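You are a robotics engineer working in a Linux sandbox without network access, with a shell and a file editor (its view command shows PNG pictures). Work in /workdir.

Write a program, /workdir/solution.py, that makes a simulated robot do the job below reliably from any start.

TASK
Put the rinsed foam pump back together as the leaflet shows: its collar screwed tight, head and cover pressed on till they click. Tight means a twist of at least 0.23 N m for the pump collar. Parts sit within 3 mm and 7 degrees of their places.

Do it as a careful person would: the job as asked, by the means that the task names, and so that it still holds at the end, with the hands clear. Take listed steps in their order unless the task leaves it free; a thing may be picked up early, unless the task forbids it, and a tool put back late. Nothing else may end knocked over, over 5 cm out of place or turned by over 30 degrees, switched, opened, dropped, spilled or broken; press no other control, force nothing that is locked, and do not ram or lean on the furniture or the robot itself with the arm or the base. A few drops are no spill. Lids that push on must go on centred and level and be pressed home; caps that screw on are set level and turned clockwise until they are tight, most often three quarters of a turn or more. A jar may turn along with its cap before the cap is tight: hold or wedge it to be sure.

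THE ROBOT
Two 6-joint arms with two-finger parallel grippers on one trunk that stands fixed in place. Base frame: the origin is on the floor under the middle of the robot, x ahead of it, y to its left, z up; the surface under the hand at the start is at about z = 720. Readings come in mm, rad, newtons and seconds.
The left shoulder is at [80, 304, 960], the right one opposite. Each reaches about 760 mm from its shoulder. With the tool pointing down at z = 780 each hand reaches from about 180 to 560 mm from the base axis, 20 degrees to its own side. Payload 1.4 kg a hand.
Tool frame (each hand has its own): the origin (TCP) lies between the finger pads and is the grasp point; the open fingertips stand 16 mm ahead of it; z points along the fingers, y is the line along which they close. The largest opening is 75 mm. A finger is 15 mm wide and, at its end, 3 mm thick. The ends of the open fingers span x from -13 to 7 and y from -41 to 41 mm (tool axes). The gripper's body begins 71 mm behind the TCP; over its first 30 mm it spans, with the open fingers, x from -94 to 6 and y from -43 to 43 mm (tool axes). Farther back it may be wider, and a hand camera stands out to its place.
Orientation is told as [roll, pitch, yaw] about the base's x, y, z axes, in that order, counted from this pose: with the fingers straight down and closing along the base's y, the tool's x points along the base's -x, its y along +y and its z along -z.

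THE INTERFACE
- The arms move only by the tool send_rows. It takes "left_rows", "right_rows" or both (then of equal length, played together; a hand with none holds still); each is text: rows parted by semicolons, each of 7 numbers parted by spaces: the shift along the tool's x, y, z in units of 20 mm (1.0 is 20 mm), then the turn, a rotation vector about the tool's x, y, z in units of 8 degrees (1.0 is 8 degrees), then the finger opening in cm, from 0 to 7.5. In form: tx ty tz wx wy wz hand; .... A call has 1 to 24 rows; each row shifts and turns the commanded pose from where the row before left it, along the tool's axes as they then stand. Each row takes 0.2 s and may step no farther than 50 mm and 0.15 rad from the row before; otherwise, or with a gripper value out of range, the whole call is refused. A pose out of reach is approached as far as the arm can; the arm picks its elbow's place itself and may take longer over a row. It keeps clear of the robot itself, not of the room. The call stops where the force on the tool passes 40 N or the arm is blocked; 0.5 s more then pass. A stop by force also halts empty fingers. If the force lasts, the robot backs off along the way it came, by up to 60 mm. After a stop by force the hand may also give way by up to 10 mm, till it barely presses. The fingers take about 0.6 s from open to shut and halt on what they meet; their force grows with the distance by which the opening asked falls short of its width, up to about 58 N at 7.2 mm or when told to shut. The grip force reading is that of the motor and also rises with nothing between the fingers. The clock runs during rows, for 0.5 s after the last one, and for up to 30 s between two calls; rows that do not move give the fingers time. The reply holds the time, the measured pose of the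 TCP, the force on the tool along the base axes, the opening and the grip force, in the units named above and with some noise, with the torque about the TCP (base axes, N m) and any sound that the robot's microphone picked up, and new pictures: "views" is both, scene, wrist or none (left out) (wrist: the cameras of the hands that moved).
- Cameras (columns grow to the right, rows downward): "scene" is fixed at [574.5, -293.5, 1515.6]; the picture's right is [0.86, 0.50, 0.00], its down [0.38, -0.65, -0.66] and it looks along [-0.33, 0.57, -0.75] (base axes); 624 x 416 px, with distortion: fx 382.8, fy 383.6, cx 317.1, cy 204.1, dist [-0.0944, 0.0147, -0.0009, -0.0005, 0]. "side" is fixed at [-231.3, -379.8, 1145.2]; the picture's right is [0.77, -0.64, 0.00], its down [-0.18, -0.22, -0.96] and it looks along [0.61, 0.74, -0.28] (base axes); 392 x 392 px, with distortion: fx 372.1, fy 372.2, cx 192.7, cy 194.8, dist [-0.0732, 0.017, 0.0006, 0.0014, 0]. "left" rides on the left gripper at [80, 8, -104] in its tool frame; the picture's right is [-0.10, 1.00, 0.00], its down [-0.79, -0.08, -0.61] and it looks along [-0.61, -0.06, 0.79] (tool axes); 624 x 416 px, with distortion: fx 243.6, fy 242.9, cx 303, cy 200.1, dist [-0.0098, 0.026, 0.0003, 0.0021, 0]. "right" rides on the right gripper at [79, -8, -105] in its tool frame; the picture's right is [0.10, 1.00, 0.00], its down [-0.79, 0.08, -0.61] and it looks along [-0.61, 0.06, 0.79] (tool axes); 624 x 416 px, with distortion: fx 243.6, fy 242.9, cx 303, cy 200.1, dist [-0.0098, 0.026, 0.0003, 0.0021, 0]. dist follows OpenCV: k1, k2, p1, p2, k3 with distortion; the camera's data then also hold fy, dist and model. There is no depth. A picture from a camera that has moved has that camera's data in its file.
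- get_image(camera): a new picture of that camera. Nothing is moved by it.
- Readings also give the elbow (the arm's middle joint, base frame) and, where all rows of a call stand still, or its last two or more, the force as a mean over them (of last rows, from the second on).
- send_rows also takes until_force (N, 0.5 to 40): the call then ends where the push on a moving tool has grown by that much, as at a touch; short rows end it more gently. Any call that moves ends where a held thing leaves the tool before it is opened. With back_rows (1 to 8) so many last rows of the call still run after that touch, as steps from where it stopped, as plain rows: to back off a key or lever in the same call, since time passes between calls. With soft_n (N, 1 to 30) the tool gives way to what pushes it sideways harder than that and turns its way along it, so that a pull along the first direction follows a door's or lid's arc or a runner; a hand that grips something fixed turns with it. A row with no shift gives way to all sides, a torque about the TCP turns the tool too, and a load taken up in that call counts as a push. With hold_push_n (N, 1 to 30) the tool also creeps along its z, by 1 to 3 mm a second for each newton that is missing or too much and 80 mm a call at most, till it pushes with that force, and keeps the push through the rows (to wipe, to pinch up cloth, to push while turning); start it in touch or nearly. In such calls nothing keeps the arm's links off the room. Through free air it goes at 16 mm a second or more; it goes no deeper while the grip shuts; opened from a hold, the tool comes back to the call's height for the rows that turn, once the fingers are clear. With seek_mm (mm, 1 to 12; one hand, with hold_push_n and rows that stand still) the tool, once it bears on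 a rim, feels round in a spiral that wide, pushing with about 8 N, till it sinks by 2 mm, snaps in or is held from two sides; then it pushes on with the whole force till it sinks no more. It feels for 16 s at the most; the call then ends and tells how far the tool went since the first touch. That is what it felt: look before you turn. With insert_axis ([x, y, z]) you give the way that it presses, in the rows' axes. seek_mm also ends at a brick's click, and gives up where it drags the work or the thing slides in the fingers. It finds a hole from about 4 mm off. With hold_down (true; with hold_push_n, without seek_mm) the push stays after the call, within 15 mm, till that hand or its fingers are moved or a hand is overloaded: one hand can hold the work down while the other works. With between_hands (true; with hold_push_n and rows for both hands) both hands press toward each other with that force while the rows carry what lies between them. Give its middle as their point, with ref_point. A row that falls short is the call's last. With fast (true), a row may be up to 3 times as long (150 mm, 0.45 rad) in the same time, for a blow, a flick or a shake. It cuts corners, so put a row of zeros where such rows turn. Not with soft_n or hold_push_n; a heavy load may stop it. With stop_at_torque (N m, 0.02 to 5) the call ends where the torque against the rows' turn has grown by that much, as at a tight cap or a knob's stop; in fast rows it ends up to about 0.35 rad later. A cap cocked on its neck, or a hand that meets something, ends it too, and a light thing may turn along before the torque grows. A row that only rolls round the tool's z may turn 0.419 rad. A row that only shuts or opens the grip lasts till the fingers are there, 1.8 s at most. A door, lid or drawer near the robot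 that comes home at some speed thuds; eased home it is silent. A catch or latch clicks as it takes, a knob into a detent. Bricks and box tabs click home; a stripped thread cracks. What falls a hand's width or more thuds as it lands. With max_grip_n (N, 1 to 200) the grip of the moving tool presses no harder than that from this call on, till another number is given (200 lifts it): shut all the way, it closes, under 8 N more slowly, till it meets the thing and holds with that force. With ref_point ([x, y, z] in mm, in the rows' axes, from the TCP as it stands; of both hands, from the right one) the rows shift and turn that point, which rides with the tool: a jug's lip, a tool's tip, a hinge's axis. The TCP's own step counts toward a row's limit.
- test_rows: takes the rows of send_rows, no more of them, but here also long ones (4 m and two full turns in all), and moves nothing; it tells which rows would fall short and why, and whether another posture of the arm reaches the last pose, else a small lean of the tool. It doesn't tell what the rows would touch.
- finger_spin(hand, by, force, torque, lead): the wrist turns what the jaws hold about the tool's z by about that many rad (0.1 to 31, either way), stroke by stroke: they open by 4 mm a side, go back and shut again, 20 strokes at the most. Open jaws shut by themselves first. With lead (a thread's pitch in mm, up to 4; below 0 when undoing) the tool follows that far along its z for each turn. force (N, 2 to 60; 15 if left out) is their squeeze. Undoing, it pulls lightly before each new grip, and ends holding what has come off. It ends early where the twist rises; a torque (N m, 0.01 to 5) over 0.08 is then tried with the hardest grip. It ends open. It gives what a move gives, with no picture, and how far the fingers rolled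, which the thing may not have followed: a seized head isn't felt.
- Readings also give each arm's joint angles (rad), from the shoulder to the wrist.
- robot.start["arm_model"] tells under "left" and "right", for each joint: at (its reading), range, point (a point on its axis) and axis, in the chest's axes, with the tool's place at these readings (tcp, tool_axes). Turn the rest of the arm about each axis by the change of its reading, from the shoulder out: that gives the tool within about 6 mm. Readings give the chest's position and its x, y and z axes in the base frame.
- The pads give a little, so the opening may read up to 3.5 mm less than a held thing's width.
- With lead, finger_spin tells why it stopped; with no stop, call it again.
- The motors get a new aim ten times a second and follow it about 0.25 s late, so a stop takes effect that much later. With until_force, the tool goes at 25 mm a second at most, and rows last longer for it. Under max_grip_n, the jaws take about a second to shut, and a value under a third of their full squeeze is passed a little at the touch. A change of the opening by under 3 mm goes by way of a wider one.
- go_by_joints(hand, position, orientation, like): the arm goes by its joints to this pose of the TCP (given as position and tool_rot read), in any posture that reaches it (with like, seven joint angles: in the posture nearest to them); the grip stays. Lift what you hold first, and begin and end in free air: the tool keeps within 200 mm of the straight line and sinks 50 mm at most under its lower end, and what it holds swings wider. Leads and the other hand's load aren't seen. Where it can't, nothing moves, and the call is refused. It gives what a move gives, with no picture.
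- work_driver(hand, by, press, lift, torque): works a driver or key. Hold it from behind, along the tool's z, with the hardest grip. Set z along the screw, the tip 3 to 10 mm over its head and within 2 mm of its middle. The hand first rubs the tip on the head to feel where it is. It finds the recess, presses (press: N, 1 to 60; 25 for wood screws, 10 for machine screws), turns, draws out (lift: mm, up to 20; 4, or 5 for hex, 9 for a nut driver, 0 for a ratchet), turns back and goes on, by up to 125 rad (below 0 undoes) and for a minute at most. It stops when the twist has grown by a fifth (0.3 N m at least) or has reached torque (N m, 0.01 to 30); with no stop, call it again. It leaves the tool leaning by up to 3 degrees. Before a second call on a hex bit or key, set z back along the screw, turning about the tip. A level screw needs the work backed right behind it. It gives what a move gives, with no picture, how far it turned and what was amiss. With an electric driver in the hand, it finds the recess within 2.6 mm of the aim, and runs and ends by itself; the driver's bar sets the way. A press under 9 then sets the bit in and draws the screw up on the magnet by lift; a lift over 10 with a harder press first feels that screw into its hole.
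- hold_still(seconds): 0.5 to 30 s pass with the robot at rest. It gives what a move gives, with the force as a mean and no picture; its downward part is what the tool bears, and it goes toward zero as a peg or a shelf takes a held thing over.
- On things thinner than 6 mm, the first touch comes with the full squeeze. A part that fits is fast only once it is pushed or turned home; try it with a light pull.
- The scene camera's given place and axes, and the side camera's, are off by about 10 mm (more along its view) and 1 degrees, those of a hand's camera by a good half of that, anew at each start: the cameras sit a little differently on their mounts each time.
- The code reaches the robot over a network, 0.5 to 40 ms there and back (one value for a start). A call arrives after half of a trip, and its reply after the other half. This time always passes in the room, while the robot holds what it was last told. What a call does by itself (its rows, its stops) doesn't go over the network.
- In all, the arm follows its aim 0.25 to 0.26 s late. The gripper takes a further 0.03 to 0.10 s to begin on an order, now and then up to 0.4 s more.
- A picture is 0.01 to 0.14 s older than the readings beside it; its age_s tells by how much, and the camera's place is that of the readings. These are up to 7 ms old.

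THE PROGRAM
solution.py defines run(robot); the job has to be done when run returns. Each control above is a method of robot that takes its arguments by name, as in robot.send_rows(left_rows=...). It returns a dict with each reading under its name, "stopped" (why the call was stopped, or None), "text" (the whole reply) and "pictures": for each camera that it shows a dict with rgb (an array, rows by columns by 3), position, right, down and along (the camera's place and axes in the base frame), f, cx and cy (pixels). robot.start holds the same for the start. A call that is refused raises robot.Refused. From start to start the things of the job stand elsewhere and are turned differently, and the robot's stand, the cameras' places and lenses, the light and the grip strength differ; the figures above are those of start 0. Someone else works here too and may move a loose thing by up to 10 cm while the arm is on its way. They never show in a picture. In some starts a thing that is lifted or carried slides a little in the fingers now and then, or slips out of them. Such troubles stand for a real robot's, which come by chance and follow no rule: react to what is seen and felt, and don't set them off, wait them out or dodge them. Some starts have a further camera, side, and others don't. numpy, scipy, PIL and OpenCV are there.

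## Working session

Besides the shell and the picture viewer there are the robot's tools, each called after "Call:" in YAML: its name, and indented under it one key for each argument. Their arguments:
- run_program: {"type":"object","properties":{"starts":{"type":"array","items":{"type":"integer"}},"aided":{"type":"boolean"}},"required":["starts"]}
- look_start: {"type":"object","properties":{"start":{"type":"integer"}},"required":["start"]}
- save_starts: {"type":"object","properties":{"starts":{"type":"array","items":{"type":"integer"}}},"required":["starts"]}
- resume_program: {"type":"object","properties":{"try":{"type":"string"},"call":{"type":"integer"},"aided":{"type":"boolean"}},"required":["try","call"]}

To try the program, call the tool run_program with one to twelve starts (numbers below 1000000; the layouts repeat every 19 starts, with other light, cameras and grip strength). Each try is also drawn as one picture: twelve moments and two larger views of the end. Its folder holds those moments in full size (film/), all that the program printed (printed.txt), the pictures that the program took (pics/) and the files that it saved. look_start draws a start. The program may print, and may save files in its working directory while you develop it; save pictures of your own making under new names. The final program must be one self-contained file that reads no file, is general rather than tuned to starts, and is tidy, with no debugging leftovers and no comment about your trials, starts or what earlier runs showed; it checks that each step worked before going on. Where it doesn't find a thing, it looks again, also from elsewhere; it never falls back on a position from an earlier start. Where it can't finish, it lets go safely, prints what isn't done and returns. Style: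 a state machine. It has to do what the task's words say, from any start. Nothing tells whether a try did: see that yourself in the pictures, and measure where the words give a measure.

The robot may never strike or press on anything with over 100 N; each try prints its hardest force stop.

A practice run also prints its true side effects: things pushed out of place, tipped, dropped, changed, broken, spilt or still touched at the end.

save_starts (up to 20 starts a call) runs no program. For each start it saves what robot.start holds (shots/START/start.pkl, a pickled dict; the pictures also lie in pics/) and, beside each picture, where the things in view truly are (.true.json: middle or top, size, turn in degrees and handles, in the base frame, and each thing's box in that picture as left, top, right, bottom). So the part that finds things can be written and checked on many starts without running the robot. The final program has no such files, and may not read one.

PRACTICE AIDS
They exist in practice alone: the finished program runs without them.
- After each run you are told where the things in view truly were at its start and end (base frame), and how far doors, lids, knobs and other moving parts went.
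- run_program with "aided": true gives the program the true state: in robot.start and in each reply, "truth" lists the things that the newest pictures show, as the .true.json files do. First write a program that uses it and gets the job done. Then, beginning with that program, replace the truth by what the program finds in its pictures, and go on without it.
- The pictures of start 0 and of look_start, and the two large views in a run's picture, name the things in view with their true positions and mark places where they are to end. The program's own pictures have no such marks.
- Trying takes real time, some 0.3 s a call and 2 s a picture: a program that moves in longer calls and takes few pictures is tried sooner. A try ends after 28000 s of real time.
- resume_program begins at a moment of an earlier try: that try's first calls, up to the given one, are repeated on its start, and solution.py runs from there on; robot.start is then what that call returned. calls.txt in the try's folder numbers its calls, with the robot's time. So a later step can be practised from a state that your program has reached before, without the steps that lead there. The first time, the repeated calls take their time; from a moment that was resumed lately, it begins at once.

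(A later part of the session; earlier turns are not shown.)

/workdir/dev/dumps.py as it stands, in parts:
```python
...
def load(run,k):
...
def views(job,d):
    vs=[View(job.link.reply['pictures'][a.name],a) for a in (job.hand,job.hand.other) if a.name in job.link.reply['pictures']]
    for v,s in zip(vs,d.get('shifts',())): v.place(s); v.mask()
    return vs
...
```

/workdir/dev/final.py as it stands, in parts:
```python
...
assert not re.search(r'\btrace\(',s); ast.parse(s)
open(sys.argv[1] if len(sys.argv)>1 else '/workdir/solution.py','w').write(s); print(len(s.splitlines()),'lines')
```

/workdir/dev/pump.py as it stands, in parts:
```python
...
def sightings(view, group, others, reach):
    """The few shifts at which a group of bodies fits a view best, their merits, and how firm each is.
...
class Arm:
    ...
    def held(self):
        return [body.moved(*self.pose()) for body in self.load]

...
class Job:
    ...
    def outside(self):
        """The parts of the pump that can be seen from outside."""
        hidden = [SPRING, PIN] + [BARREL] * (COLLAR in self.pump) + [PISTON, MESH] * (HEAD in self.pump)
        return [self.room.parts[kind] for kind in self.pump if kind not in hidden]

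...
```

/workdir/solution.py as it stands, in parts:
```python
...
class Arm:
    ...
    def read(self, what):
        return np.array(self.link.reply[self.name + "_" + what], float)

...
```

```bash
cd /workdir; cat dev/src/6_plans.py
```

```text
# ---------------------------------------------------------------- planning

PINCH_DEPTH = 10.0
APPROACH = 45.0
CAMERA_PITCH = 0.658
WORK_SPOT = np.array([335.0, 150.0])


def ease(arm, tcps, rots, gap, without=(), beside=None):
    """How freely an arm can take each series of poses (last axis): up to 2, and -inf where it cannot."""
    q = arm.solve(tcps, np.broadcast_to(rots, tcps.shape + (3,)))
    merit = np.minimum(joint_room(q).min(-1), 0.45) / 0.45
    able, free = merit > 0.12, np.full(merit.shape, 20.0)
    for k in range(q.shape[-2]):
        free[able] = np.minimum(free[able], arm.clearance(q[able, k], gap, (), without, beside, low=True))
        able &= free > 0
    merit += np.sqrt(np.abs(free) / 20) - 1.5 * np.exp(-np.abs(free) / 2.5) - 2 * arm.shuns(q).max(-1)
    return np.where(able, merit, -np.inf)


def way_out(room, body):
    """The sideways shift, mostly none, after which a part can be lifted straight up."""
    sideways = [np.zeros(3)] + [length * unit(way * [1, 1, 0]) + 3 * UP for length in (10, 30, 55, 80)
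                                for way in (body.axis, *about(2, circle(12))[:, :, 0])]
    balls = body.balls()[:, :3]
    now = room.distance(balls, (body.kind, "table"))
    least = np.where(now > 0, np.minimum(now, 3) - 2.5, -np.inf)
    for shift in sideways:
        steps = np.vstack([np.linspace(0.2, 1, 5)[:, None] * shift, shift + np.arange(6, 100, 6)[:, None] * UP])
        if (room.distance(balls + steps[:, None], (body.kind, "table")) > least).all():
            return shift
    return sideways[0]


@dataclass
class Grip:
    """A way to take a part: at the height pinch, with the fingers set aside along the tool's x.

    A lying part may be taken askew by skew. It then swivels on the table as the fingers shut.
    """
    arm: Arm
    body: Body
    pinch: float
    play: float
    aside: float = 0.0
    skew: float = 0.0
    rot: np.ndarray = None
    merit: float = 0.0

    @property
    def width(self):
        return self.body.kind.width_at(self.pinch)

    @property
    def opening(self):
        return min(self.width + self.play, 75)

    @property
    def tcp(self):
        """Raised where the fingertips would touch the table."""
        tcp = self.body.at(self.pinch) + self.rot @ [self.aside, 0, -PINCH_DEPTH]
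        tips = carried(np.vstack(hand_balls(self.opening)[:2]), tcp, self.rot)
        return tcp + UP * np.maximum(TABLE + 1.2 - (tips[..., 2] - tips[..., 3]).min(-1), 0)[..., None]

    @property
    def gripped(self):
        pinch = self.body.at(self.pinch)
        return self.body.moved(-pinch).moved(pinch, about(2, self.skew))

    @property
    def load(self):
        return self.gripped.moved(-self.rot.T @ self.tcp, self.rot.T)

    def on(self, body):
        """This grip on the part where it is seen now, turned with it if the arm can follow."""
        turned = replace(self, body=body, rot=swing_onto(self.body.axis, body.axis) @ self.rot)
        return turned if joint_room(self.arm.solve(turned.tcp, turned.rot)) > 0.05 else replace(self, body=body)

    def approach(self):
        """Shifts along the tool's axes from this grip to where the hand stops to look, the farthest first.

        Beside something tall, the hand looks from farther up as well and comes down away from that.
        """
        sides, backs = np.array([0, -4, 4, -8, 8]), np.array([14, 30, APPROACH, 55, 65, APPROACH + 35])
        tcps = self.tcp + grid(sides, [0], -backs) @ self.rot.T
        free = self.arm.clearance(self.arm.solve(tcps, np.array([self.rot] * len(tcps))), without=(self.body.kind, "table"))
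        free = free.reshape(len(sides), -1)
        far = free[0, 2] < 10 and free[0, -1] > free[0, 2] + 3
        side = sides[np.minimum(free[:, :6 if far else 3].min(1), 7).argmax()]
        return grid([side], [0], [-APPROACH - 35, -APPROACH - 20, -14] if far else [-APPROACH, -14])

    def leanings(self, nozzle):
        """This grip at its best for each lean of the fingers against the part's axis."""
        body = self.gripped
        heading, lean = grid(circle(36), np.r_[span(np.pi, 0.15), -0.07, 0.07]).T
        rot = frame(body.axis) @ facing(heading, lean)
        keep = (np.abs(rot[:, 2, 1]) < 0.2) & (rot[:, 2, 2] < -0.3)
        rot, lean = rot[keep], lean[keep]
        tcp, out = replace(self, rot=rot).tcp, way_out(self.arm.room, self.body)
        shut = carried(np.vstack(hand_balls(self.width + 1.5)), tcp, rot)
        poses = np.stack([tcp, *(tcp - back * rot[:, :, 2] for back in (APPROACH / 2, APPROACH))], 1)
        merit = np.minimum(ease(self.arm, poses, rot[:, None], self.opening, (body.kind,)),
                           ease(self.arm, tcp[:, None] + out + np.array([0 * UP, 25 * UP, 50 * UP]), rot[:, None],
                                self.width, (body.kind,)))
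        merit -= 2 * np.abs(rot[:, 2, 1]) + 0.5 * (1 + rot[:, 2, 2]) + 1.5 * np.abs(np.sin(lean)) * body.upright
        merit -= 8 * np.maximum(np.abs(rot @ unit(self.arm.eye) @ body.axis) - 0.88, 0) * (not body.kind.stands)
        if nozzle is not None:
            merit -= 4 * np.maximum(np.abs(rot[:, :, 1] @ nozzle) - 0.3, 0)
        able = merit > -np.inf
        merit[able] -= 1.5 * ~self.arm.room.in_sight(poses[able, 1] + rot[able] @ self.arm.eye, body.at(self.pinch), (body.kind,))
        core = (body.at(self.pinch + span(4, 2)[:, None]) - tcp[:, None]) @ rot
        merit[~((np.abs(core[..., 0]) < 6) & (core[..., 2] < FINGERTIP - 1)).any(1)] = -np.inf
        merit[(body.distance(shut[..., :3]) - shut[..., 3]).min(1) < 0] = -np.inf
        best = [np.nonzero(lean == value)[0][merit[lean == value].argmax()] for value in np.unique(lean)]
        return [replace(self, rot=rot[k], merit=self.merit + merit[k]) for k in best if merit[k] > -np.inf]


def placings(arm, load, width, goal, rise):
    """Merits, TCPs and tool axes for bringing a held part down to goal from rise above it.

    Where the fingers, shut or opened, would meet the pump or the table, the poses end that much higher.
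    """
    rot = turn(circle(36)[:, None] * goal.axis) @ frame(goal.axis) @ frame(load.axis).T
    tcp = goal.middle - rot @ load.middle
    gap, without, lift = width + 8, (load.kind,), 0.0
    fingers = carried(np.vstack(hand_balls(width)[:2] + hand_balls(gap)[:2]), tcp, rot)
    if goal.upright and goal.at(0)[2] > TABLE + 10:
        lifts = np.arange(0, 60, 0.5)
        free = (arm.room.distance(fingers[0, :, :3] + lifts[:, None, None] * UP, without) - fingers[0, :, 3]).min(1)
        lift = lifts[free < 1.5].max(initial=-0.5) + 0.5
    fall = np.clip(TABLE - 3.5 - (fingers[..., 2] - fingers[..., 3]).min(1), 0, 12)
    tcp = tcp + (lift + fall[:, None]) * UP
    merit = ease(arm, tcp[:, None] + np.array([4, 25, max(rise - lift, 50)])[:, None] * UP, rot[:, None], gap, without)
    return merit - 5 * np.abs(rot[:, 2, 1]) - 2 * fall, tcp, rot


def best_grip(arms, body, pinches, goals, rise, nozzle=None):
    """The best grip that leads to one of the goals (pairs of merit and Body), and that goal.

    Narrower openings, grips beside the part's middle and grips askew are tried where the room is tight.
    """
    best = -np.inf, None, None
    ends = [body] + [replace(body, axis=-body.axis)] * (body.kind is SPRING and not body.upright)
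    ways = [(22, 0, 0, 0.0), (22, -3, 0, 0.3), (11, 0, 0, 0.5), (11, -3, 0, 0.8), (11, 3, 0, 0.9)]
    askew = [(22, 0, skew, 0.7 + 2 * abs(skew)) for skew in (0.3, -0.3, 0.55, -0.55)]
    for play, aside, skew, cost in ways + askew if abs(body.axis[2]) < 0.7 else ways:
        for arm, end, pinch in product(arms, ends, pinches):
            handicap = cost + 0.5 * (arm.side < 0)
            if best[0] > max((worth for worth, _ in goals), default=-9) + 3.4 - handicap:
                continue
            grips = Grip(arm, end, pinch, play, aside, skew, merit=-handicap).leanings(nozzle)
            for grip, (worth, goal) in product(sorted(grips, key=lambda grip: -grip.merit), goals):
                if grip.merit + worth + 2 > best[0]:
                    total = grip.merit + worth + placings(arm, grip.load, grip.width, goal, rise)[0].max()
                    best = max(best, (total, grip, goal), key=lambda option: option[0])
    return best


def spot_merit(room, kind, xy):
    """How good places are for setting a part down: clear of other things, and handy for both arms."""
    points = np.c_[xy, np.full(len(xy), TABLE + 15)]
    free = room.distance(points, (kind, "table")) - kind.radius
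    return np.minimum(free, 55) / 30 - 3 * (free < 12) - (norm(xy - WORK_SPOT) / 130) ** 2


def free_spots(room, kind, count):
    xy = grid(np.arange(250, 450, 10), np.arange(-40, 340, 10))
    merit = spot_merit(room, kind, xy)
    for _ in range(count):
        yield merit.max(), xy[merit.argmax()]
        merit[norm(xy - xy[merit.argmax()]) < 50] = -np.inf


def resting_places(room, kind):
    """Merits and poses in which a part has room on the table, in a list for each spot, the handiest first."""
    for merit, xy in free_spots(room, kind, 16):
        rests = [rest for rest in list(other_ways(kind, xy))[::2]
                 if abs(rest.axis[2]) < 0.9 and room.distance(rest.balls()[:, :3], (kind, "table")).min() > 14]
        yield [(merit + 3, standing(kind, xy))] * bool(kind.stands) + [(merit / 2, rest) for rest in rests]


def makeshifts(room, body):
    """Merits and poses for a part that stands on its head and cannot be laid down: so far tipped
    that it sinks onto its side when it is let go, or as it is in a handier spot."""
    kind, found = body.kind, []
    tipping = np.arctan2(kind.radius_at(kind.height - 2, kind.height), kind.height / 2 - kind.bulk)
    for merit, xy in free_spots(room, kind, 3):
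        for heading, beyond in grid(circle(6), (0.22, 0.45)):
            axis = about(2, heading) @ about(1, tipping + beyond) @ -UP
            lowest = ((kind.profile - [0, kind.height / 2]) @ [-norm(axis[:2]), axis[2]]).min()
            found.append((merit / 2 + 3 * beyond - 6, Body(kind, np.r_[xy, TABLE - lowest], axis)))
        if merit > spot_merit(room, kind, body.middle[None, :2])[0] + 0.5:
            found.append((merit / 2 - 12, replace(standing(kind, xy), axis=-UP)))
    return found


def waysides(arm, body, seat, rise):
    """Lists of merits and poses in which a part may be set down, to be taken from there in a better grip."""
    found = []
    for count, places in enumerate(resting_places(arm.room, body.kind), 1):
        for merit, rest in places:
            if rest.upright:
                found.append((merit, rest))
            elif seat and not body.upright and sum(not place.upright for _, place in found) < 12:
                onward = [grip.merit + placings(arm, grip.load, grip.width, seat, rise)[0].max()
                          for grip in Grip(arm, rest, body.kind.pinch, 22).leanings(None)]
                found += [(merit + total - 3, rest) for total in [max(onward, default=-np.inf)] if total > -np.inf]
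        if count % 4 == 0 and found:
            yield sorted(found, key=lambda option: -option[0])[:12]
            found = []
        if count == 4 and body.axis[2] < -0.9:
            yield makeshifts(arm.room, body)


def viewpoints(arm, target, rises, distances, without=()):
    """Merits, TCPs, tool axes and sight lines of poses from which the camera sees target beside the fingers."""
    heading, rise, distance, below, aside = grid(circle(24), rises, distances, (0.15, 0.4), (-0.5, 0, 0.5)).T
    sight = np.c_[np.cos(rise) * np.cos(heading), np.cos(rise) * np.sin(heading), -np.sin(rise)]
    eye = target - distance[:, None] * sight
    rot = facing(heading + aside, np.pi / 2 - rise + below - CAMERA_PITCH)
    tcp = eye - rot @ arm.eye
    merit = ease(arm, tcp[:, None], rot[:, None], 75.0) - distance / 120 - 0.2 * np.abs(aside)
    keep = merit > -np.inf
    keep[keep] = arm.clearance(arm.solve(tcp[keep], rot[keep]), 75.0) > 12
    keep[keep] = arm.room.in_sight(eye[keep], target, without)
    return merit[keep], tcp[keep], rot[keep], sight[keep]


def plan_watch(arm, mouth, merits, paths, rots):
    """Which of an arm's paths to take, and a pose from which the other hand then watches from the side."""
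    view_merits, view_tcps, view_rots, sights = viewpoints(arm.other, mouth, (0.2, 0.4, 0.6), (150, 180, 215, 260), SEAT)
    view_joints = arm.other.solve(view_tcps, view_rots)
    coming = np.linspace(arm.other.solve(*arm.other.parked), view_joints, 8, axis=1)[:, 3:-1]
    best = -np.inf, None, None
    for k in np.argsort(-merits)[:24:2]:
        if merits[k] == -np.inf or not len(sights):
            break
        joints = arm.solve(paths[k], np.array([rots[k]] * len(paths[k])))
        beside = arm.balls(joints, arm.gap + 12, arm.load).reshape(-1, 4)
        own_sight = unit((mouth - paths[k, 0] - rots[k] @ arm.eye) * [1, 1, 0])
        across = np.abs(np.cross(own_sight, unit(sights * [1, 1, 0]))[:, 2])
        merit = merits[k] + view_merits + 3 * np.minimum(across, 0.92)
        chosen = np.argsort(-merit)[:400]
        free = arm.other.clearance(view_joints[chosen], 75.0, without=(*SEAT, "table"), beside=beside)
        merit = np.where(free > 14, merit[chosen] + np.minimum(free, 35) / 25, -np.inf)
        chosen, merit = chosen[np.argsort(-merit)[:200:5]], -np.sort(-merit)[:200:5]
        free = arm.other.clearance(coming[chosen].reshape(-1, 6), 75.0, without=(*SEAT, "table"), beside=beside)
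        merit += np.minimum(free.reshape(len(chosen), -1).min(1), 0) / 25
        if merit.max() > best[0]:
            v = chosen[merit.argmax()]
            best = merit.max(), k, (view_tcps[v], view_rots[v])
    if best[1] is None:
        raise Setback("there is no room for both hands at the pump")
    return best[1:]


def plan_insertion(arm, goal, rise, mouth):
    """The inserting hand's last pose, and the pose of the other hand that watches."""
    merits, tcps, rots = placings(arm, arm.load[0], arm.gap, goal, rise)
    top = goal.middle[2] + rise - (rots[0] @ arm.load[0].middle)[2]
    paths = tcps[:, None] + np.linspace(0, max(top - tcps[0, 2], 50), 3)[:, None] * UP
    k, watch = plan_watch(arm, mouth, merits, paths, rots)
    return (tcps[k], rots[k]), watch


def collar_poses(xy, yaws, lift=0.0, lean=0.0):
    rot = facing(yaws, lean)
    return np.r_[xy[:2], TABLE + SEAT[COLLAR] + COLLAR.pinch + lift] - PINCH_DEPTH * rot[..., 2], rot


def stroke_range(arm, xy):
    """The widest run of yaws through which a hand can turn the collar, from the highest down."""
    yaws = np.arctan2(*(xy - arm.base[:2])[::-1]) - span(2.4, 0.07)
    tcp, rot = collar_poses(xy, yaws)
    able = ease(arm, tcp[:, None] + np.array([0 * UP, 45 * UP]), rot[:, None], 75.0, SEAT) > 0.9
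    runs = np.split(np.arange(len(yaws)), np.nonzero(np.diff(able))[0] + 1)
    return yaws[max(runs, key=lambda run: able[run].sum())] if able.any() else yaws[:0]


HOLD_HEIGHT, HOLD_APPROACH, HOLD_TURN = 42.0, 60.0, 0.6


@dataclass
class Hold:
    """How one hand holds the bottle, at xy and lift over the table, while the other turns the collar.

    The turning hand leans by lean, takes the collar at first_yaw and starts each stroke at yaw.
    """
    xy: np.ndarray
    lift: float
    rot: np.ndarray
    first_yaw: float
    yaw: float
    lean: float


def plan_hold(turner, spot):
    """The merit of the best Hold, and that Hold. There is room for both hands only with the pump lifted."""
    holder, best = turner.other, (-np.inf, None)
    heading, lean = grid(circle(36), (1.3, 1.4, 1.5)).T
    rots, tilts, yaws = facing(heading, lean), np.array([0, -0.25, -0.5]), circle(36)
    tcp, rot = collar_poses(spot, yaws, 0, tilts[:, None])
    taking = ease(turner, np.stack([tcp, tcp - 40 * rot[..., 2], tcp + 80 * UP], -2), rot[..., None, :, :], 72.0, PUMP_BELOW_MESH)
    for xy, lift in product((spot, *grid((330, 390), (80, 160))), (50, 80, 130)):
        worth = -lift / 150 - norm(xy - spot) / 150
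        if worth + 6 < best[0]:
            continue
        tcps = np.r_[xy, TABLE + lift + HOLD_HEIGHT] - np.array([4, HOLD_APPROACH])[:, None] * rots[:, None, :, 2]
        merits = worth + ease(holder, tcps, rots[:, None], 75.0, PUMP_BELOW_MESH)
        merits[holder.clearance(holder.solve(tcps[:, 0], rots), 75.0, without=PUMP_BELOW_MESH) < 4] = -np.inf
        for k in np.argsort(-merits)[:8]:
            if merits[k] + 4 <= best[0]:
                break
            middle, tilt = grid(heading[k] + span(0.6, 0.3), tilts).T
            tcp, rot = collar_poses(xy, middle[:, None] + [HOLD_TURN / 2, 0, -HOLD_TURN / 2], lift, tilt[:, None])
            beside = holder.balls(holder.solve(tcps[k, 0], rots[k]), 75.0)
            free = turner.clearance(turner.solve(tcp, rot).reshape(-1, 6), 62.0, (), PUMP_BELOW_MESH, beside)
            free = free.reshape(-1, 3).min(1)
            merit = merits[k] + ease(turner, tcp, rot, 62.0, PUMP_BELOW_MESH) + np.minimum(free, 30) / 15 + tilt
            merit += np.tile(np.minimum(taking.max(1) - 1.5, 0), len(merit) // len(tilts))
            merit[free < 10] = -np.inf
            j = merit.argmax()
            if merit[j] > best[0]:
                best = merit[j], Hold(xy, lift, rots[k], yaws[taking[j % len(tilts)].argmax()],
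                                      middle[j] + HOLD_TURN / 2, tilt[j])
    return best
```

```bash
cd /workdir; cp -r dev/src dev/src_v10; cat > dev/lint.py <<'E'
import ast,re,sys,collections
s=open('/workdir/solution.py').read(); t=ast.parse(s)
words=collections.Counter(re.findall(r'[A-Za-z_]\w*',re.sub(r'""".*?"""','',s,flags=re.S)))
for n in ast.walk(t):
    if isinstance(n,(ast.FunctionDef,ast.ClassDef)) and words[n.name]<2: print('unused def',n.name,n.lineno)
    if isinstance(n,ast.Attribute) and isinstance(n.ctx,ast.Store):
        if not any(isinstance(m,ast.Attribute) and m.attr==n.attr and isinstance(m.ctx,ast.Load) for m in ast.walk(t)): print('unread attr',n.attr,n.lineno)
for n in t.body:
    if isinstance(n,ast.Assign):
        for m in ast.walk(n):
            if isinstance(m,ast.Name) and isinstance(m.ctx,ast.Store) and words[m.id]<2: print('unused const',m.id)
    if isinstance(n,(ast.Import,ast.ImportFrom)):
        for a in n.names:
            if words[a.asname or a.name]<2: print('unused import',a.name)
for f in ast.walk(t):
    if isinstance(f,ast.FunctionDef):
        st={m.id for m in ast.walk(f) if isinstance(m,ast.Name) and isinstance(m.ctx,ast.Store)}|{a.arg for a in f.args.args}
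        ld={m.id for m in ast.walk(f) if isinstance(m,ast.Name) and isinstance(m.ctx,ast.Load)}
        u=st-ld-{'_','self'}
        if u: print('unused local',f.name,f.lineno,u)
for i,l in enumerate(s.splitlines(),1):
    if len(l)>120: print('long',i,len(l),l.strip()[:140])
    if l!=l.rstrip(): print('trailing',i)
E
python3 dev/lint.py; grep -n "stop_at_torque" solution.py
```

```text
unused local twist 1237 {'tcp'}
long 305 134 (14.3, 114), (14.3, 83), (5.8, 75), (5.8, 50), (0, 50)], (-1, 0, 1), 0.15, pinches=(110, 88, 60), squeeze=35)
long 307 128 PIN = Kind("pin", [(0, 0), (0.8, 0), (2.5, 4.5), (2.5, 26), (4.8, 26), (4.8, 28.5), (2.5, 28.5), (2.5, 44), (1.5, 46), (0, 46)],
long 313 124 MESH = Kind("mesh", [(0, 0), (3.5, 0), (3.5, 10), (6, 10), (6, 20), (0, 20)], (1, 0, -1), 0.2, pinches=(18, 14), squeeze=20)
long 316 123 COVER = Kind("cover", [(0, 0), (26, 0), (26, 52), (24, 54), (0, 54)], GREY, 0.03, pinches=(33, 20), squeeze=35, clear=True)
long 582 122 merit = sum((merits_among(view, body, (), shifts, most) for view in views), 0 * shifts[:, 0]) / (len(views) + 0.1)
long 647 126 stiff = 1 / np.concatenate([np.r_[s[:4], s[3], s[-1]] for s in spreads] + [(5, 5, 5, 0.03, 0.03, 1e-4)] * len(loose)) ** 2
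long 979 122 found += [(a + f * (b - a), along, unit(away - along * (away @ along))) for f in (np.arange(count) + 0.5) / count]
long 1409 124 free = self.arm.clearance(self.arm.solve(tcps, np.array([self.rot] * len(tcps))), without=(self.body.kind, "table"))
long 1433 130 merit[able] -= 1.5 * ~self.arm.room.in_sight(poses[able, 1] + rot[able] @ self.arm.eye, body.at(self.pinch), (body.kind,))
long 1554 121 view_merits, view_tcps, view_rots, sights = viewpoints(arm.other, mouth, (0.2, 0.4, 0.6), (150, 180, 215, 260), SEAT)
long 1626 130 taking = ease(turner, np.stack([tcp, tcp - 40 * rot[..., 2], tcp + 80 * UP], -2), rot[..., None, :, :], 72.0, PUMP_BELOW_MESH)
long 1803 122 room.blocks.update(holder=find_holder(views, room.parts[PIN]), leaflet=find_leaflet(views), wall=find_wall(views),
long 1846 121 """Looks at a part closely from two sides and finds it anew in those pictures, or where it has gone meanwhile."""
long 2073 124 while (over := (arm.pose()[0] - tcp)[2]) > 0.7 - beyond and arm.read("ft_force")[2] - rest + 1.2 * short < 2 * push:
long 2088 124 away = ways[np.minimum(arm.clearance(arm.solve(tcp + back * ways, np.array([rot, rot])), without=SEAT), 8).argmax()]
long 2214 125 and (gate is not joint.gates[-1] or self.seat(arm, origin, rot, foot, joint.slack + 1.5 * attempt))):
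long 2447 122 print("Not done:", "; ".join(left + ["the collar is not tight"] * (not self.tight)) or "the hands are not parked")
1201:                if "until_force" in options or "stop_at_torque" in options:
```

```bash
cd /workdir; cat dev/lg.sh; ls runs | tail -30; grep -n "head" runs/052_start115/log.txt | cut -c1-260 | head -70
```

```text
#!/bin/sh
# lg.sh RUN FROM_PATTERN [N]: the log from a pattern on, without steering
grep -v '^    steer' /workdir/runs/$1/log.txt | sed 's/ real[0-9]* sim[0-9]*//; s/; the commanded pose.*//; s/  */ /g' | grep -A${3:-40} -m1 "$2" | cut -c1-${4:-150}
046_start77
046_start78
047_start77
048_start77
049_start77
050_start77
051_start100
051_start101
051_start102
051_start103
051_start104
051_start105
051_start106
051_start95
051_start96
051_start97
051_start98
051_start99
052_start107
052_start108
052_start110
052_start111
052_start112
052_start113
052_start115
052_start116
052_start117
052_start136
052_start140
052_start147
1:DROPS 115 ['head']
114:FETCH head call384 real1210 sim623
116:  042_pick_head l d[5.7 1.9 0.2] s0.71 tilt0 T[-1.9  2.3  1. ] 0
118:setback: the head's nozzle would be between the fingers
119:RECOVER head call390 real1226 sim636
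120:FETCH head call392 real1229 sim640
122:  043_pick_head l d[-2.9 -3.5 -0.1] s0.61 tilt0 T[-4.7 -1.2  0.8] 0
123:  044_pick_head l d[1.4 0.1 0.1] s0.64 tilt0 T[-3.4 -1.1  1. ] 0
125:INSERT head call405 real1253 sim658
127:DROPPED head row 5 of 13 at [283. 203. 837.] gap 0.0
128:setback: the head left the fingers
129:RECOVER head call409 real1262 sim665
130:  045 hunt head at [270. 200.] [339.8 182.5 735. ] s0.69 tilt180 T[-7.2 -1.5  1. ] 180 T [347. 184. 734.]
133:FETCH head call429 real1311 sim705
135:  050_pick_head l d[ 1.9 -1.6  0.6] s0.63 tilt180 T[-7.9  0.4  1.7] 180
136:  051_pick_head l d[ 0.3 -0.9  1. ] s0.59 tilt180 T[-7.5 -0.4  2.7] 180
138:setback: a finger met something at the head
139:RECOVER head call437 real1334 sim723
141:FETCH head call446 real1351 sim738
143:  054_pick_head l d[ 0.6 -1.   0.5] s0.64 tilt180 T[-8.2  1.   1.8] 180
144:  055_pick_head l d[ 0.6 -1.9  1. ] s0.60 tilt180 T[-7.6 -0.9  2.8] 180
146:setback: a finger met something at the head
147:RECOVER head call455 real1379 sim761
149:FETCH head call463 real1393 sim775
151:  058_pick_head l d[0.2 0.2 0.8] s0.64 tilt180 T[-8.7  2.1  2.7] 180
152:  059_pick_head l d[ 2.4 -2.8  0.1] s0.53 tilt180 T[-6.4 -0.7  2.8] 180
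154:setback: a finger met something at the head
155:RECOVER head call473 real1416 sim794
157:FETCH head call482 real1435 sim811
159:  062_pick_head l d[ 0.8 -0.7  0.5] s0.66 tilt180 T[-9.2  1.7  1.4] 180
160:  063_pick_head l d[ 1.  -1.6  1.1] s0.59 tilt180 T[-8.1  0.2  2.5] 180
162:PUT_DOWN head call496 real1468 sim838
164:  064_seen_head l d[ 6.9 -4.1 -1.8] s0.44 tilt114 T[-4.1 -0.1  5.7] 74
166:FETCH head call518 real1510 sim873
168:  067_pick_head l d[3.  1.1 0.7] s0.62 tilt74 T[-5.2 -0.7  1.1] 74
169:  068_pick_head l d[ 1.1 -0.2  0.1] s0.57 tilt74 T[-4.1 -1.   1.1] 74
171:PUT_DOWN head call528 real1533 sim891
173:  069_seen_head l d[ 0.6 -1.9  0.5] s0.60 tilt74 T[-3.3  1.   1.4] 75
175:FETCH head call548 real1569 sim921
177:  072_pick_head l d[ 0.6 -0.6 -0.6] s0.61 tilt75 T[-5.   0.2  1.9] 75
178:  073_pick_head l d[1.  0.5 0.9] s0.55 tilt75 T[-3.9  0.8  2.8] 75
180:INSERT head call562 real1595 sim941
181:  074_cmp_head m0.6/0.6/2.1/0.9 foot168.0 d[-9.8 -5.2] tilt3.9 lift-7.8 bot0.38 pis0.55 col0.63 mes0.67 hea0.70 T foot171 d[3. 1.] tilt7
183:RECOVER head call567 real1631 sim955
184:INSERT head call567 real1631 sim955
186:RECOVER head call567 real1631 sim955
187:SET_ASIDE head call567 real1631 sim955
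188:PUT_DOWN head call567 real1631 sim955
190:  075_seen_head l d[-0.7 -0.9  0.1] s0.50 tilt74 T[-8.4 -1.2  1. ] 74
192:FETCH head call590 real1708 sim1000
194:  078_pick_head l d[ 0.9 -1.8  0. ] s0.53 tilt76 T[-8.  -1.7  0.8] 74
195:  079_pick_head l d[ 1.9 -0.6  0.3] s0.49 tilt75 T[-6.1 -2.2  1.1] 74
197:INSERT head call604 real1736 sim1024
198:  080_cmp_head m0.9/0.7/2.1/0.7 foot171.0 d[-1.6  0.8] tilt3.1 lift-6.9 bot0.49 pis0.65 col0.62 mes0.66 hea0.74 T foot174 d[13.  3.] tilt3
199:  081_cmp_head m0.7/0.8/2.0/0.7 foot161.9 d[2.1 1.3] tilt1.2 lift-7.6 bot0.32 pis0.64 col0.64 mes0.70 hea0.78 T foot166 d[17.  4.] tilt1
202:  082_cmp_head m0.6/0.7/2.1/0.8 foot164.2 d[ 1.1 -0.7] tilt0.9 lift-6.5 bot0.39 pis0.62 col0.62 mes0.79 hea0.72 T foot167 d[15.  1.] tilt1
205:CHECK head call642 real1860 sim1070
206:  084_cmp_head m1.8/0.4/1.8/0.2 CHECK 3.1 tilt1.0 bot0.86 pis0.62 col0.98 mes0.73 hea0.35 T -859.7 tilt74
207:setback: the head is not on the pump
208:RECOVER head call644 real1870 sim1074
209:  085 hunt head at [230. 100.] None T [314. 440.  12.]
210:  086 hunt head at [290. 140.] None T [314. 440.  12.]
211:  087 hunt head at [210.  60.] None T [314. 440.  12.]
212:  088 hunt head at [370. 180.] None T [314. 440.  12.]
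213:  089 hunt head at [210.   0.] None T [314. 440.  12.]
214:  090 hunt head at [250. 140.] None T [314. 440.  12.]
215:  091 hunt head at [370.  60.] None T [314. 440.  12.]
216:  092 hunt head at [190. 280.] None T [314. 440.  12.]
217:  093 hunt head at [190. 120.] None T [314. 440.  12.]
218:  094 hunt head at [430. 380.] None T [314. 440.  12.]
```

```bash
cd /workdir/dev; cat ov.py; cat dumps.py; python3 ov.py 052_start115 74 80 81; sed -n 180,187p ../runs/052_start115/log.txt | cut -c1-200
```

```text
import sys,glob,cv2; sys.path.insert(0,'/workdir/dev'); from mont import mont
import numpy as np
run=glob.glob('/workdir/runs/%s'%sys.argv[1])[0]; ims=[];labels=[]
for k in sys.argv[2:]:
    for f in sorted(glob.glob('%s/ov/%03d_*.jpg'%(run,int(k)))):
        im=cv2.imread(f)
        for j in range(im.shape[1]//420): ims.append(im[:,j*420:(j+1)*420]); labels.append(f.split('/')[-1][:-4])
mont(ims,'/tmp/m.png',4,1,labels)
import os,sys,glob,pickle; sys.path.insert(0,'/workdir/dev')
import pump; from pump import *; from mont import mont
np.set_printoptions(suppress=True,linewidth=200,precision=1)
K={k.name:k for k in SEAT}
def B(t): return Body(K[t[0]],*t[1:])
class Still:
    class Refused(Exception): pass
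    def __init__(s,r): s.start=r
    def send_rows(s,**kw): return s.start
def load(run,k):
    f=glob.glob('/workdir/runs/%s/ov/%03d_*.pkl'%(run,k))[0] if isinstance(k,int) else k
    d=pickle.load(open(f,'rb')); r=d['reply']
    for p in r['pictures'].values(): p['rgb']=cv2.imdecode(p['rgb'],1)
    job=Job.__new__(Job); job.link=Link(Still(r)); job.room=room=Room(np.array(r['chest position'],float)); room.blocks=d['blocks']; room.parts={K[t[0]]:B(t) for t in d['parts']}
    job.arms=[]
    for name,(e,eye,ax,ld) in zip(('left','right'),d['arms']):
        a=Arm.__new__(Arm); a.link,a.room,a.name=job.link,room,name; a.side=1 if name=='left' else -1; a.base=np.array(r['chest position'])+[60,300*a.side,0]
        a.parked=a.base+[200,20*a.side,40],facing(0.1*a.side); a.trail=[]; a.offset=d.get("offsets",np.zeros((2,3)))[int(name=="right")]; a.error,a.eye,a.eye_axes,a.load,a.barred,a.opening,a.held_gap=e,eye,ax,[B(t) for t in ld],[],0,0; job.arms.append(a)
    job.arms[0].other,job.arms[1].other=job.arms[::-1]; job.pump=[K[n] for n in d['pump']]; job.run_down=d.get('run_down',False); job.hand=job.arms[d['hand']=='right']
    d['name']=f.split('/')[-1][:-5]; job.height_error=0; job.last_seen={}; job.setbacks=0; job.nozzle=None; job.views=[]
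    w=f[:-5]+'.was'
    if os.path.exists(w): d['seen'],d['was']=[B(t) for t in pickle.load(open(w,'rb'))]
    return job,d
def views(job,d):
    vs=[View(job.link.reply['pictures'][a.name],a) for a in (job.hand,job.hand.other) if a.name in job.link.reply['pictures']]
    for v,s in zip(vs,d.get('shifts',())): v.place(s); v.mask()
    return vs
def upright_crop(v,body,lo,hi,half=36,sc=7):
    ex=unit(np.cross(body.axis,v.eye-body.middle)); xs=np.arange(-half,half,1/sc); hs=np.arange(hi,lo,-1/sc)
    u=v.project(body.at(0)+hs[:,None,None]*body.axis+xs[None,:,None]*ex).astype(np.float32)
    im=cv2.remap(v.rgb,u,None,cv2.INTER_CUBIC); im=(255*np.clip(im*0.6,0,1)**0.8).astype(np.uint8)[:,:,::-1].copy()
    for h in range(int(lo),int(hi)):
        if h%5==0: r=int((hi-h)*sc); cv2.line(im,(0,r),(10,r),(0,0,255)); h%10 or cv2.putText(im,str(h),(12,r+4),0,0.4,(0,0,255))
    for x in range(-half+half%5,half,5): c=int((x+half)*sc); cv2.line(im,(c,0),(c,12 if x%10==0 else 6),(0,0,255))
    return im
INSERT head call562 real1595 sim941
  074_cmp_head m0.6/0.6/2.1/0.9 foot168.0 d[-9.8 -5.2] tilt3.9 lift-7.8 bot0.38 pis0.55 col0.63 mes0.67 hea0.70 T foot171 d[3. 1.] tilt7
setback: a pose is out of the left arm's reach
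RECOVER head call567 real1631 sim955
INSERT head call567 real1631 sim955
setback: there is no room for both hands at the pump
RECOVER head call567 real1631 sim955
SET_ASIDE head call567 real1631 sim955
```

View /tmp/m.png

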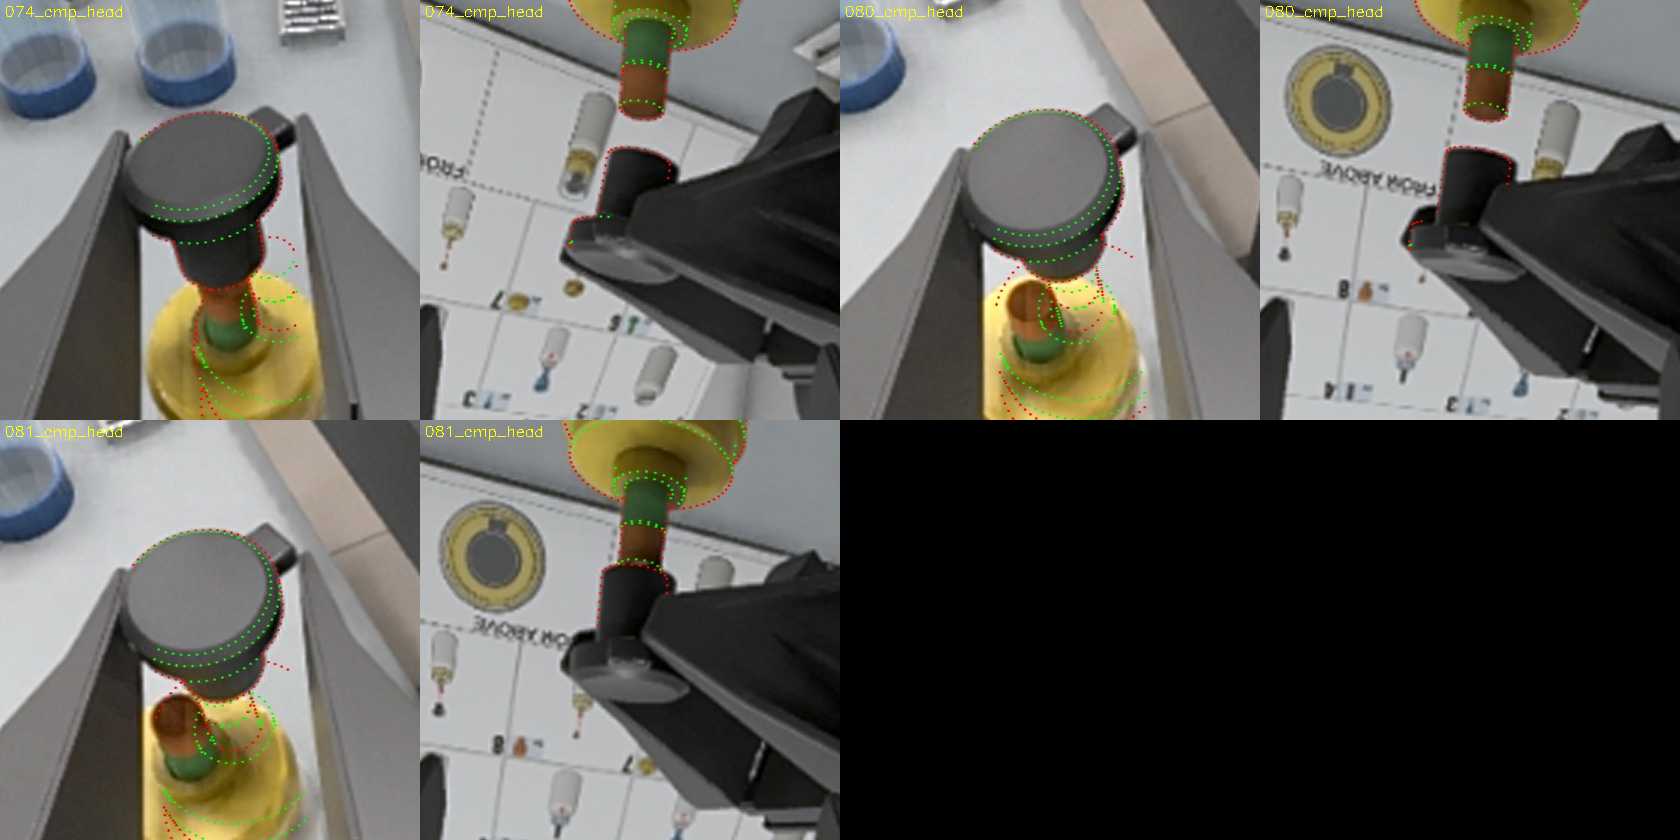

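```bash
cd /workdir/dev; cat > e1.py <<'E'
from dumps import *
for k in (74,80,81,82):
    job,d=load('052_start115',k)
    vs=views(job,d)
    arm=job.hand
    pump=job.outside(); extra=arm.held()[0]
    print(k,d.get('shifts'),job.spot,[ (n,np.round(v[0],1)) for n,v in d['T'].items() if 'ott' in n] if isinstance(d['T'],dict) else None)
    for v in vs:
        for reach in (18,30):
            s,m,f=sightings(v,pump,pump+[extra],reach)
            print(' ',v.arm.name,reach,[(np.round(a).tolist(),round(float(b),2)) for a,b in zip(s[:3],m[:3])])
E
python3 e1.py; grep -h "_cmp_" ../runs/05[12]_start*/log.txt | awk '{print $2}' | sed 's/^m//' | awk -F/ '{print $1}' | sort -n | uniq -c | head -30; cat devrun.py | head -120
```

```text
     15 0.1
      3 0.3
      2 0.4
     11 0.5
     18 0.6
     31 0.7
     13 0.8
      8 0.9
     12 1.0
      9 1.1
     21 1.2
     29 1.3
     29 1.4
     36 1.5
     50 1.6
    104 1.7
    100 1.8
     47 1.9
     26 2.0
     31 2.1
     29 2.2
     20 2.3
      8 2.4
      4 2.5
      1 2.6
"""Development wrapper: logs, overlays, truth."""
import os; os.environ['OMP_NUM_THREADS']=os.environ['OPENBLAS_NUM_THREADS']='1'
import re,time,pickle,traceback,resource,cv2,numpy as np; cv2.setNumThreads(1)
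import pump; from pump import *
np.set_printoptions(suppress=True,linewidth=200,precision=1)
STD=re.compile(r'^(time_s|left_|right_|chest|stops so far|left joints|right joints|head pan)')
G={'n':0,'pics':0,'T':{},'job':None,'k':0,'args':None}
class Log:
    def __init__(s,robot): s.robot=robot; s.start=robot.start; s.Refused=robot.Refused
    def send_rows(s,**kw):
        r=s.robot.send_rows(**kw); G['n']+=1; G['pics']+=len(r.get('pictures') or {})
        if r.get('pictures') and 'truth' in r: G['T']={t['name'].split()[-1]:t for t in r['truth']}
        for l in r['text'].split('\n'):
            if l.strip() and not STD.match(l) and '.png' not in l and l!='taken': print('   [%d] %s'%(G['n'],l[:200]), *([a.joints().round(2).tolist() for a in G['job'].arms] if 'reach' in l else []))
        return r
def overlay(view,bodies,half=70,sc=4):
    im=(255*np.clip(view.rgb*0.55,0,1)**0.8).astype(np.uint8)[:,:,::-1].copy()
    b=bodies[-1]; c=view.project(b.middle if len(bodies)==1 or b.kind is not BARREL else (b.middle+bodies[0].at(118))/2); half=int(max(half,1.0*243*b.kind.height/norm(b.middle-view.eye))); half=min(half,150); sc=420/(2*half)
    M=np.array([[sc,0,(half-c[0])*sc],[0,sc,(half-c[1])*sc]]); im=cv2.warpAffine(im,M,(420,420),flags=cv2.INTER_CUBIC)
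    for b in bodies:
        p,_,o=view.edges_of(b,bodies); keep=view.shows(p)
        for u,oo in zip(view.project(p[keep]),o[keep]): cv2.circle(im,tuple(np.round((M@np.r_[u,1])*8).astype(int)),5,(0,0,255) if oo.any() else (0,255,0),-1,cv2.LINE_AA,3)
    return im
def save(tag,im):
    name='%03d_%s'%(G['k'],tag); cv2.imwrite('ov/%s.jpg'%name,im); return name
PB=lambda b:(b.kind.name,b.middle,b.axis,b.floor,b.score)
def dump(hand):
    os.makedirs('ov',exist_ok=True); G['k']+=1
    job=G['job']; r=dict(job.link.reply); r['pictures']={k:{**p,'rgb':cv2.imencode('.png',p['rgb'])[1]} for k,p in r['pictures'].items()}
    pickle.dump(dict(reply=r,arms=[(a.error,a.eye,a.eye_axes,[PB(b) for b in a.load]) for a in job.arms],blocks=job.room.blocks,parts=[PB(b) for b in job.room.parts.values()],pump=[k.name for k in job.pump],run_down=job.run_down,offsets=[a.offset for a in job.arms],T=G['T'],hand=hand,args=G['args'],call=G['n']),open('ov/%03d_.pkl'%G['k'],'wb'))
def tr(name):
    t=G['T'].get(name); return t and np.array(t['centre'])
def tinfo(b):
    t=G['T'].get(b.kind.name); return t and 'T%s %s'%(b.middle-t['centre'],t['tilt']) or ''
def desc(b): return 'None' if b is None else '%s s%.2f tilt%.0f %s'%(b.middle,b.score,np.degrees(angle_between(b.axis,UP)),tinfo(b))
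def trace(what,*a):
    job=G['job']
    if what!='steer' and G.get('steer'): print('    steer',' '.join(G.pop('steer')))
    if what in('pick','hold','seen'):
        view,seen,was=a[:3]; n=save(what+'_'+seen.kind.name,overlay(view,[seen])); pickle.dump((PB(seen),PB(was)),open('ov/%03d.was'%G['k'],'wb'))
        print('  %s %s d%s s%.2f tilt%.0f'%(n,view.arm.name[0],seen.middle-was.middle,a[3] if len(a)>3 else seen.score,np.degrees(angle_between(seen.axis,UP))),tinfo(seen))
    elif what=='peer':
        view,body,off=a; print('  %s PEER'%save('peer_'+body.kind.name,overlay(view,[body])),off,tinfo(body))
    elif what=='merits': G['merits']='m'+'/'.join('%.1f'%m for m in a[0])
    elif what=='compare':
        own,side,bodies=a; bs=[b.moved(own.shift) for b in bodies.values()]; G['bodies']=bodies
        G['last']=save('cmp_'+bs[-1].kind.name,np.hstack([overlay(own,bs),overlay(side,bs)]))+' '+G['merits']
    elif what=='aim':
        held,rec,bodies=a; kind=held.kind; t,b=tr(kind.name),tr(rec.kind.name) if tr(rec.kind.name) is not None else tr('bottle'); o=rec.at(rec.kind.height)-(SEAT[rec.kind]+rec.kind.height)*UP
        print('  %s foot%.1f d%s tilt%.1f lift%.1f'%(G['last'],(held.at(0)-o)[2],(o-held.middle)[:2],np.degrees(angle_between(held.axis,UP)),job.height_error),' '.join('%s%.2f'%(k.name[:3],b.score) for k,b in bodies.items()),
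              'T foot%.0f d%s tilt%s'%(t[2]-720-kind.height/2,(b-t)[:2],G['T'][kind.name]['tilt']) if t is not None and b is not None else '')
    elif what=='check':
        body,=a; t=G['T'].get(body.kind.name)
        print('  %s CHECK %.1f tilt%.1f'%(G['last'],body.at(0)[2]-720-SEAT[body.kind],np.degrees(angle_between(body.axis,UP))),' '.join('%s%.2f'%(k.name[:3],b.score) for k,b in G['bodies'].items()),t and 'T %.1f tilt%s'%(t['centre'][2]-720-body.kind.height/2-SEAT[body.kind],t['tilt']) or '')
    elif what=='study': print('  %03d study(%d)'%(G['k'],len(a[0])),desc(a[2]))
    elif what=='hunt': print('  %03d hunt %s at'%(G['k'],a[1].name),a[2][:2],desc(a[3]),'T',tr(a[1].name))
    elif what=='grip': g=a[0]; print('  grip %s pinch%d play%d aside%d skew%.1f lean%.2f m%.1f'%(g.arm.name[0],g.pinch,g.play,g.aside,g.skew,angle_between(-g.rot[:,2],g.body.axis),g.merit),a[1] and 'goal %s %s'%(a[1].middle,a[1].axis) or '')
    elif what=='steer': G.setdefault('steer',[]).append('%.1f/%.1f/%.0f'%(norm(a[0][:2]),-a[0][2],a[2]))
    elif what=='twist': G.setdefault('steer',[]).append('%.2f(%.2f,%.2f,%.0f)'%(a[0],a[1].read('ft_torque')[2],a[2].read('ft_torque')[2],np.degrees(a[1].read('tool_rot')[2])))
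    else: print(' ',what,*[np.round(x,2) if isinstance(x,(float,np.ndarray)) else x for x in a])
pump.trace=trace
def run(robot,most=10,hook=None):
    import sys; out=sys.stdout; sys.stdout=open('log.txt','w',buffering=1)
    t0=time.time(); job=G['job']=Job(Log(robot))
    for name in 'survey find_pump fetch set_aside put_down insert check check_collar screw unscrew lift_pump hold_bottle tighten free_bottle press recover finish give_up'.split():
        if hasattr(job,name):
            def wrap(f,name=name):
                def g():
                    trace_flush(); print('%s %s call%d real%.0f sim%.0f'%(name.upper(),job.kind and job.kind.name,G['n'],time.time()-t0,job.link.reply['time_s']),flush=True)
                    return f()
                return g
            setattr(job,name,wrap(getattr(job,name)))
    look,compare=job.link.look,job.compare
    def look2(*arms):
        v=look(*arms)
        if job.surveyed: dump(arms[0].name)
        G['args']=None; return v
    def compare2(arm,extra,*a,**k): G['args']=(PB(extra),a,k); return compare(arm,extra,*a,**k)
    job.link.look,job.compare=look2,compare2
    pump.MOST_SETBACKS=most
    if hook: hook(job)
    try: job.run()
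    except Exception: print(traceback.format_exc())
    print('END calls %d pics %d real %.0f cpu %.0f setbacks %d MB %d'%(G['n'],G['pics'],time.time()-t0,time.process_time(),job.setbacks,resource.getrusage(0).ru_maxrss/1000))
    sys.stdout.close(); sys.stdout=out; L=open('log.txt').read().split('\n'); print('\n'.join([l[:90] for l in L if l.startswith(('setback','END','Not done','The pump','Traceback'))][-5:]))
def trace_flush():
    if G.get('steer'): print('    steer',' '.join(G.pop('steer')))Traceback (most recent call last):
  File "/workdir/dev/e1.py", line 7, in <module>
    print(k,d.get('shifts'),job.spot,[ (n,np.round(v[0],1)) for n,v in d['T'].items() if 'ott' in n] if isinstance(d['T'],dict) else None)
                                                   ~^^^
KeyError: 0
```

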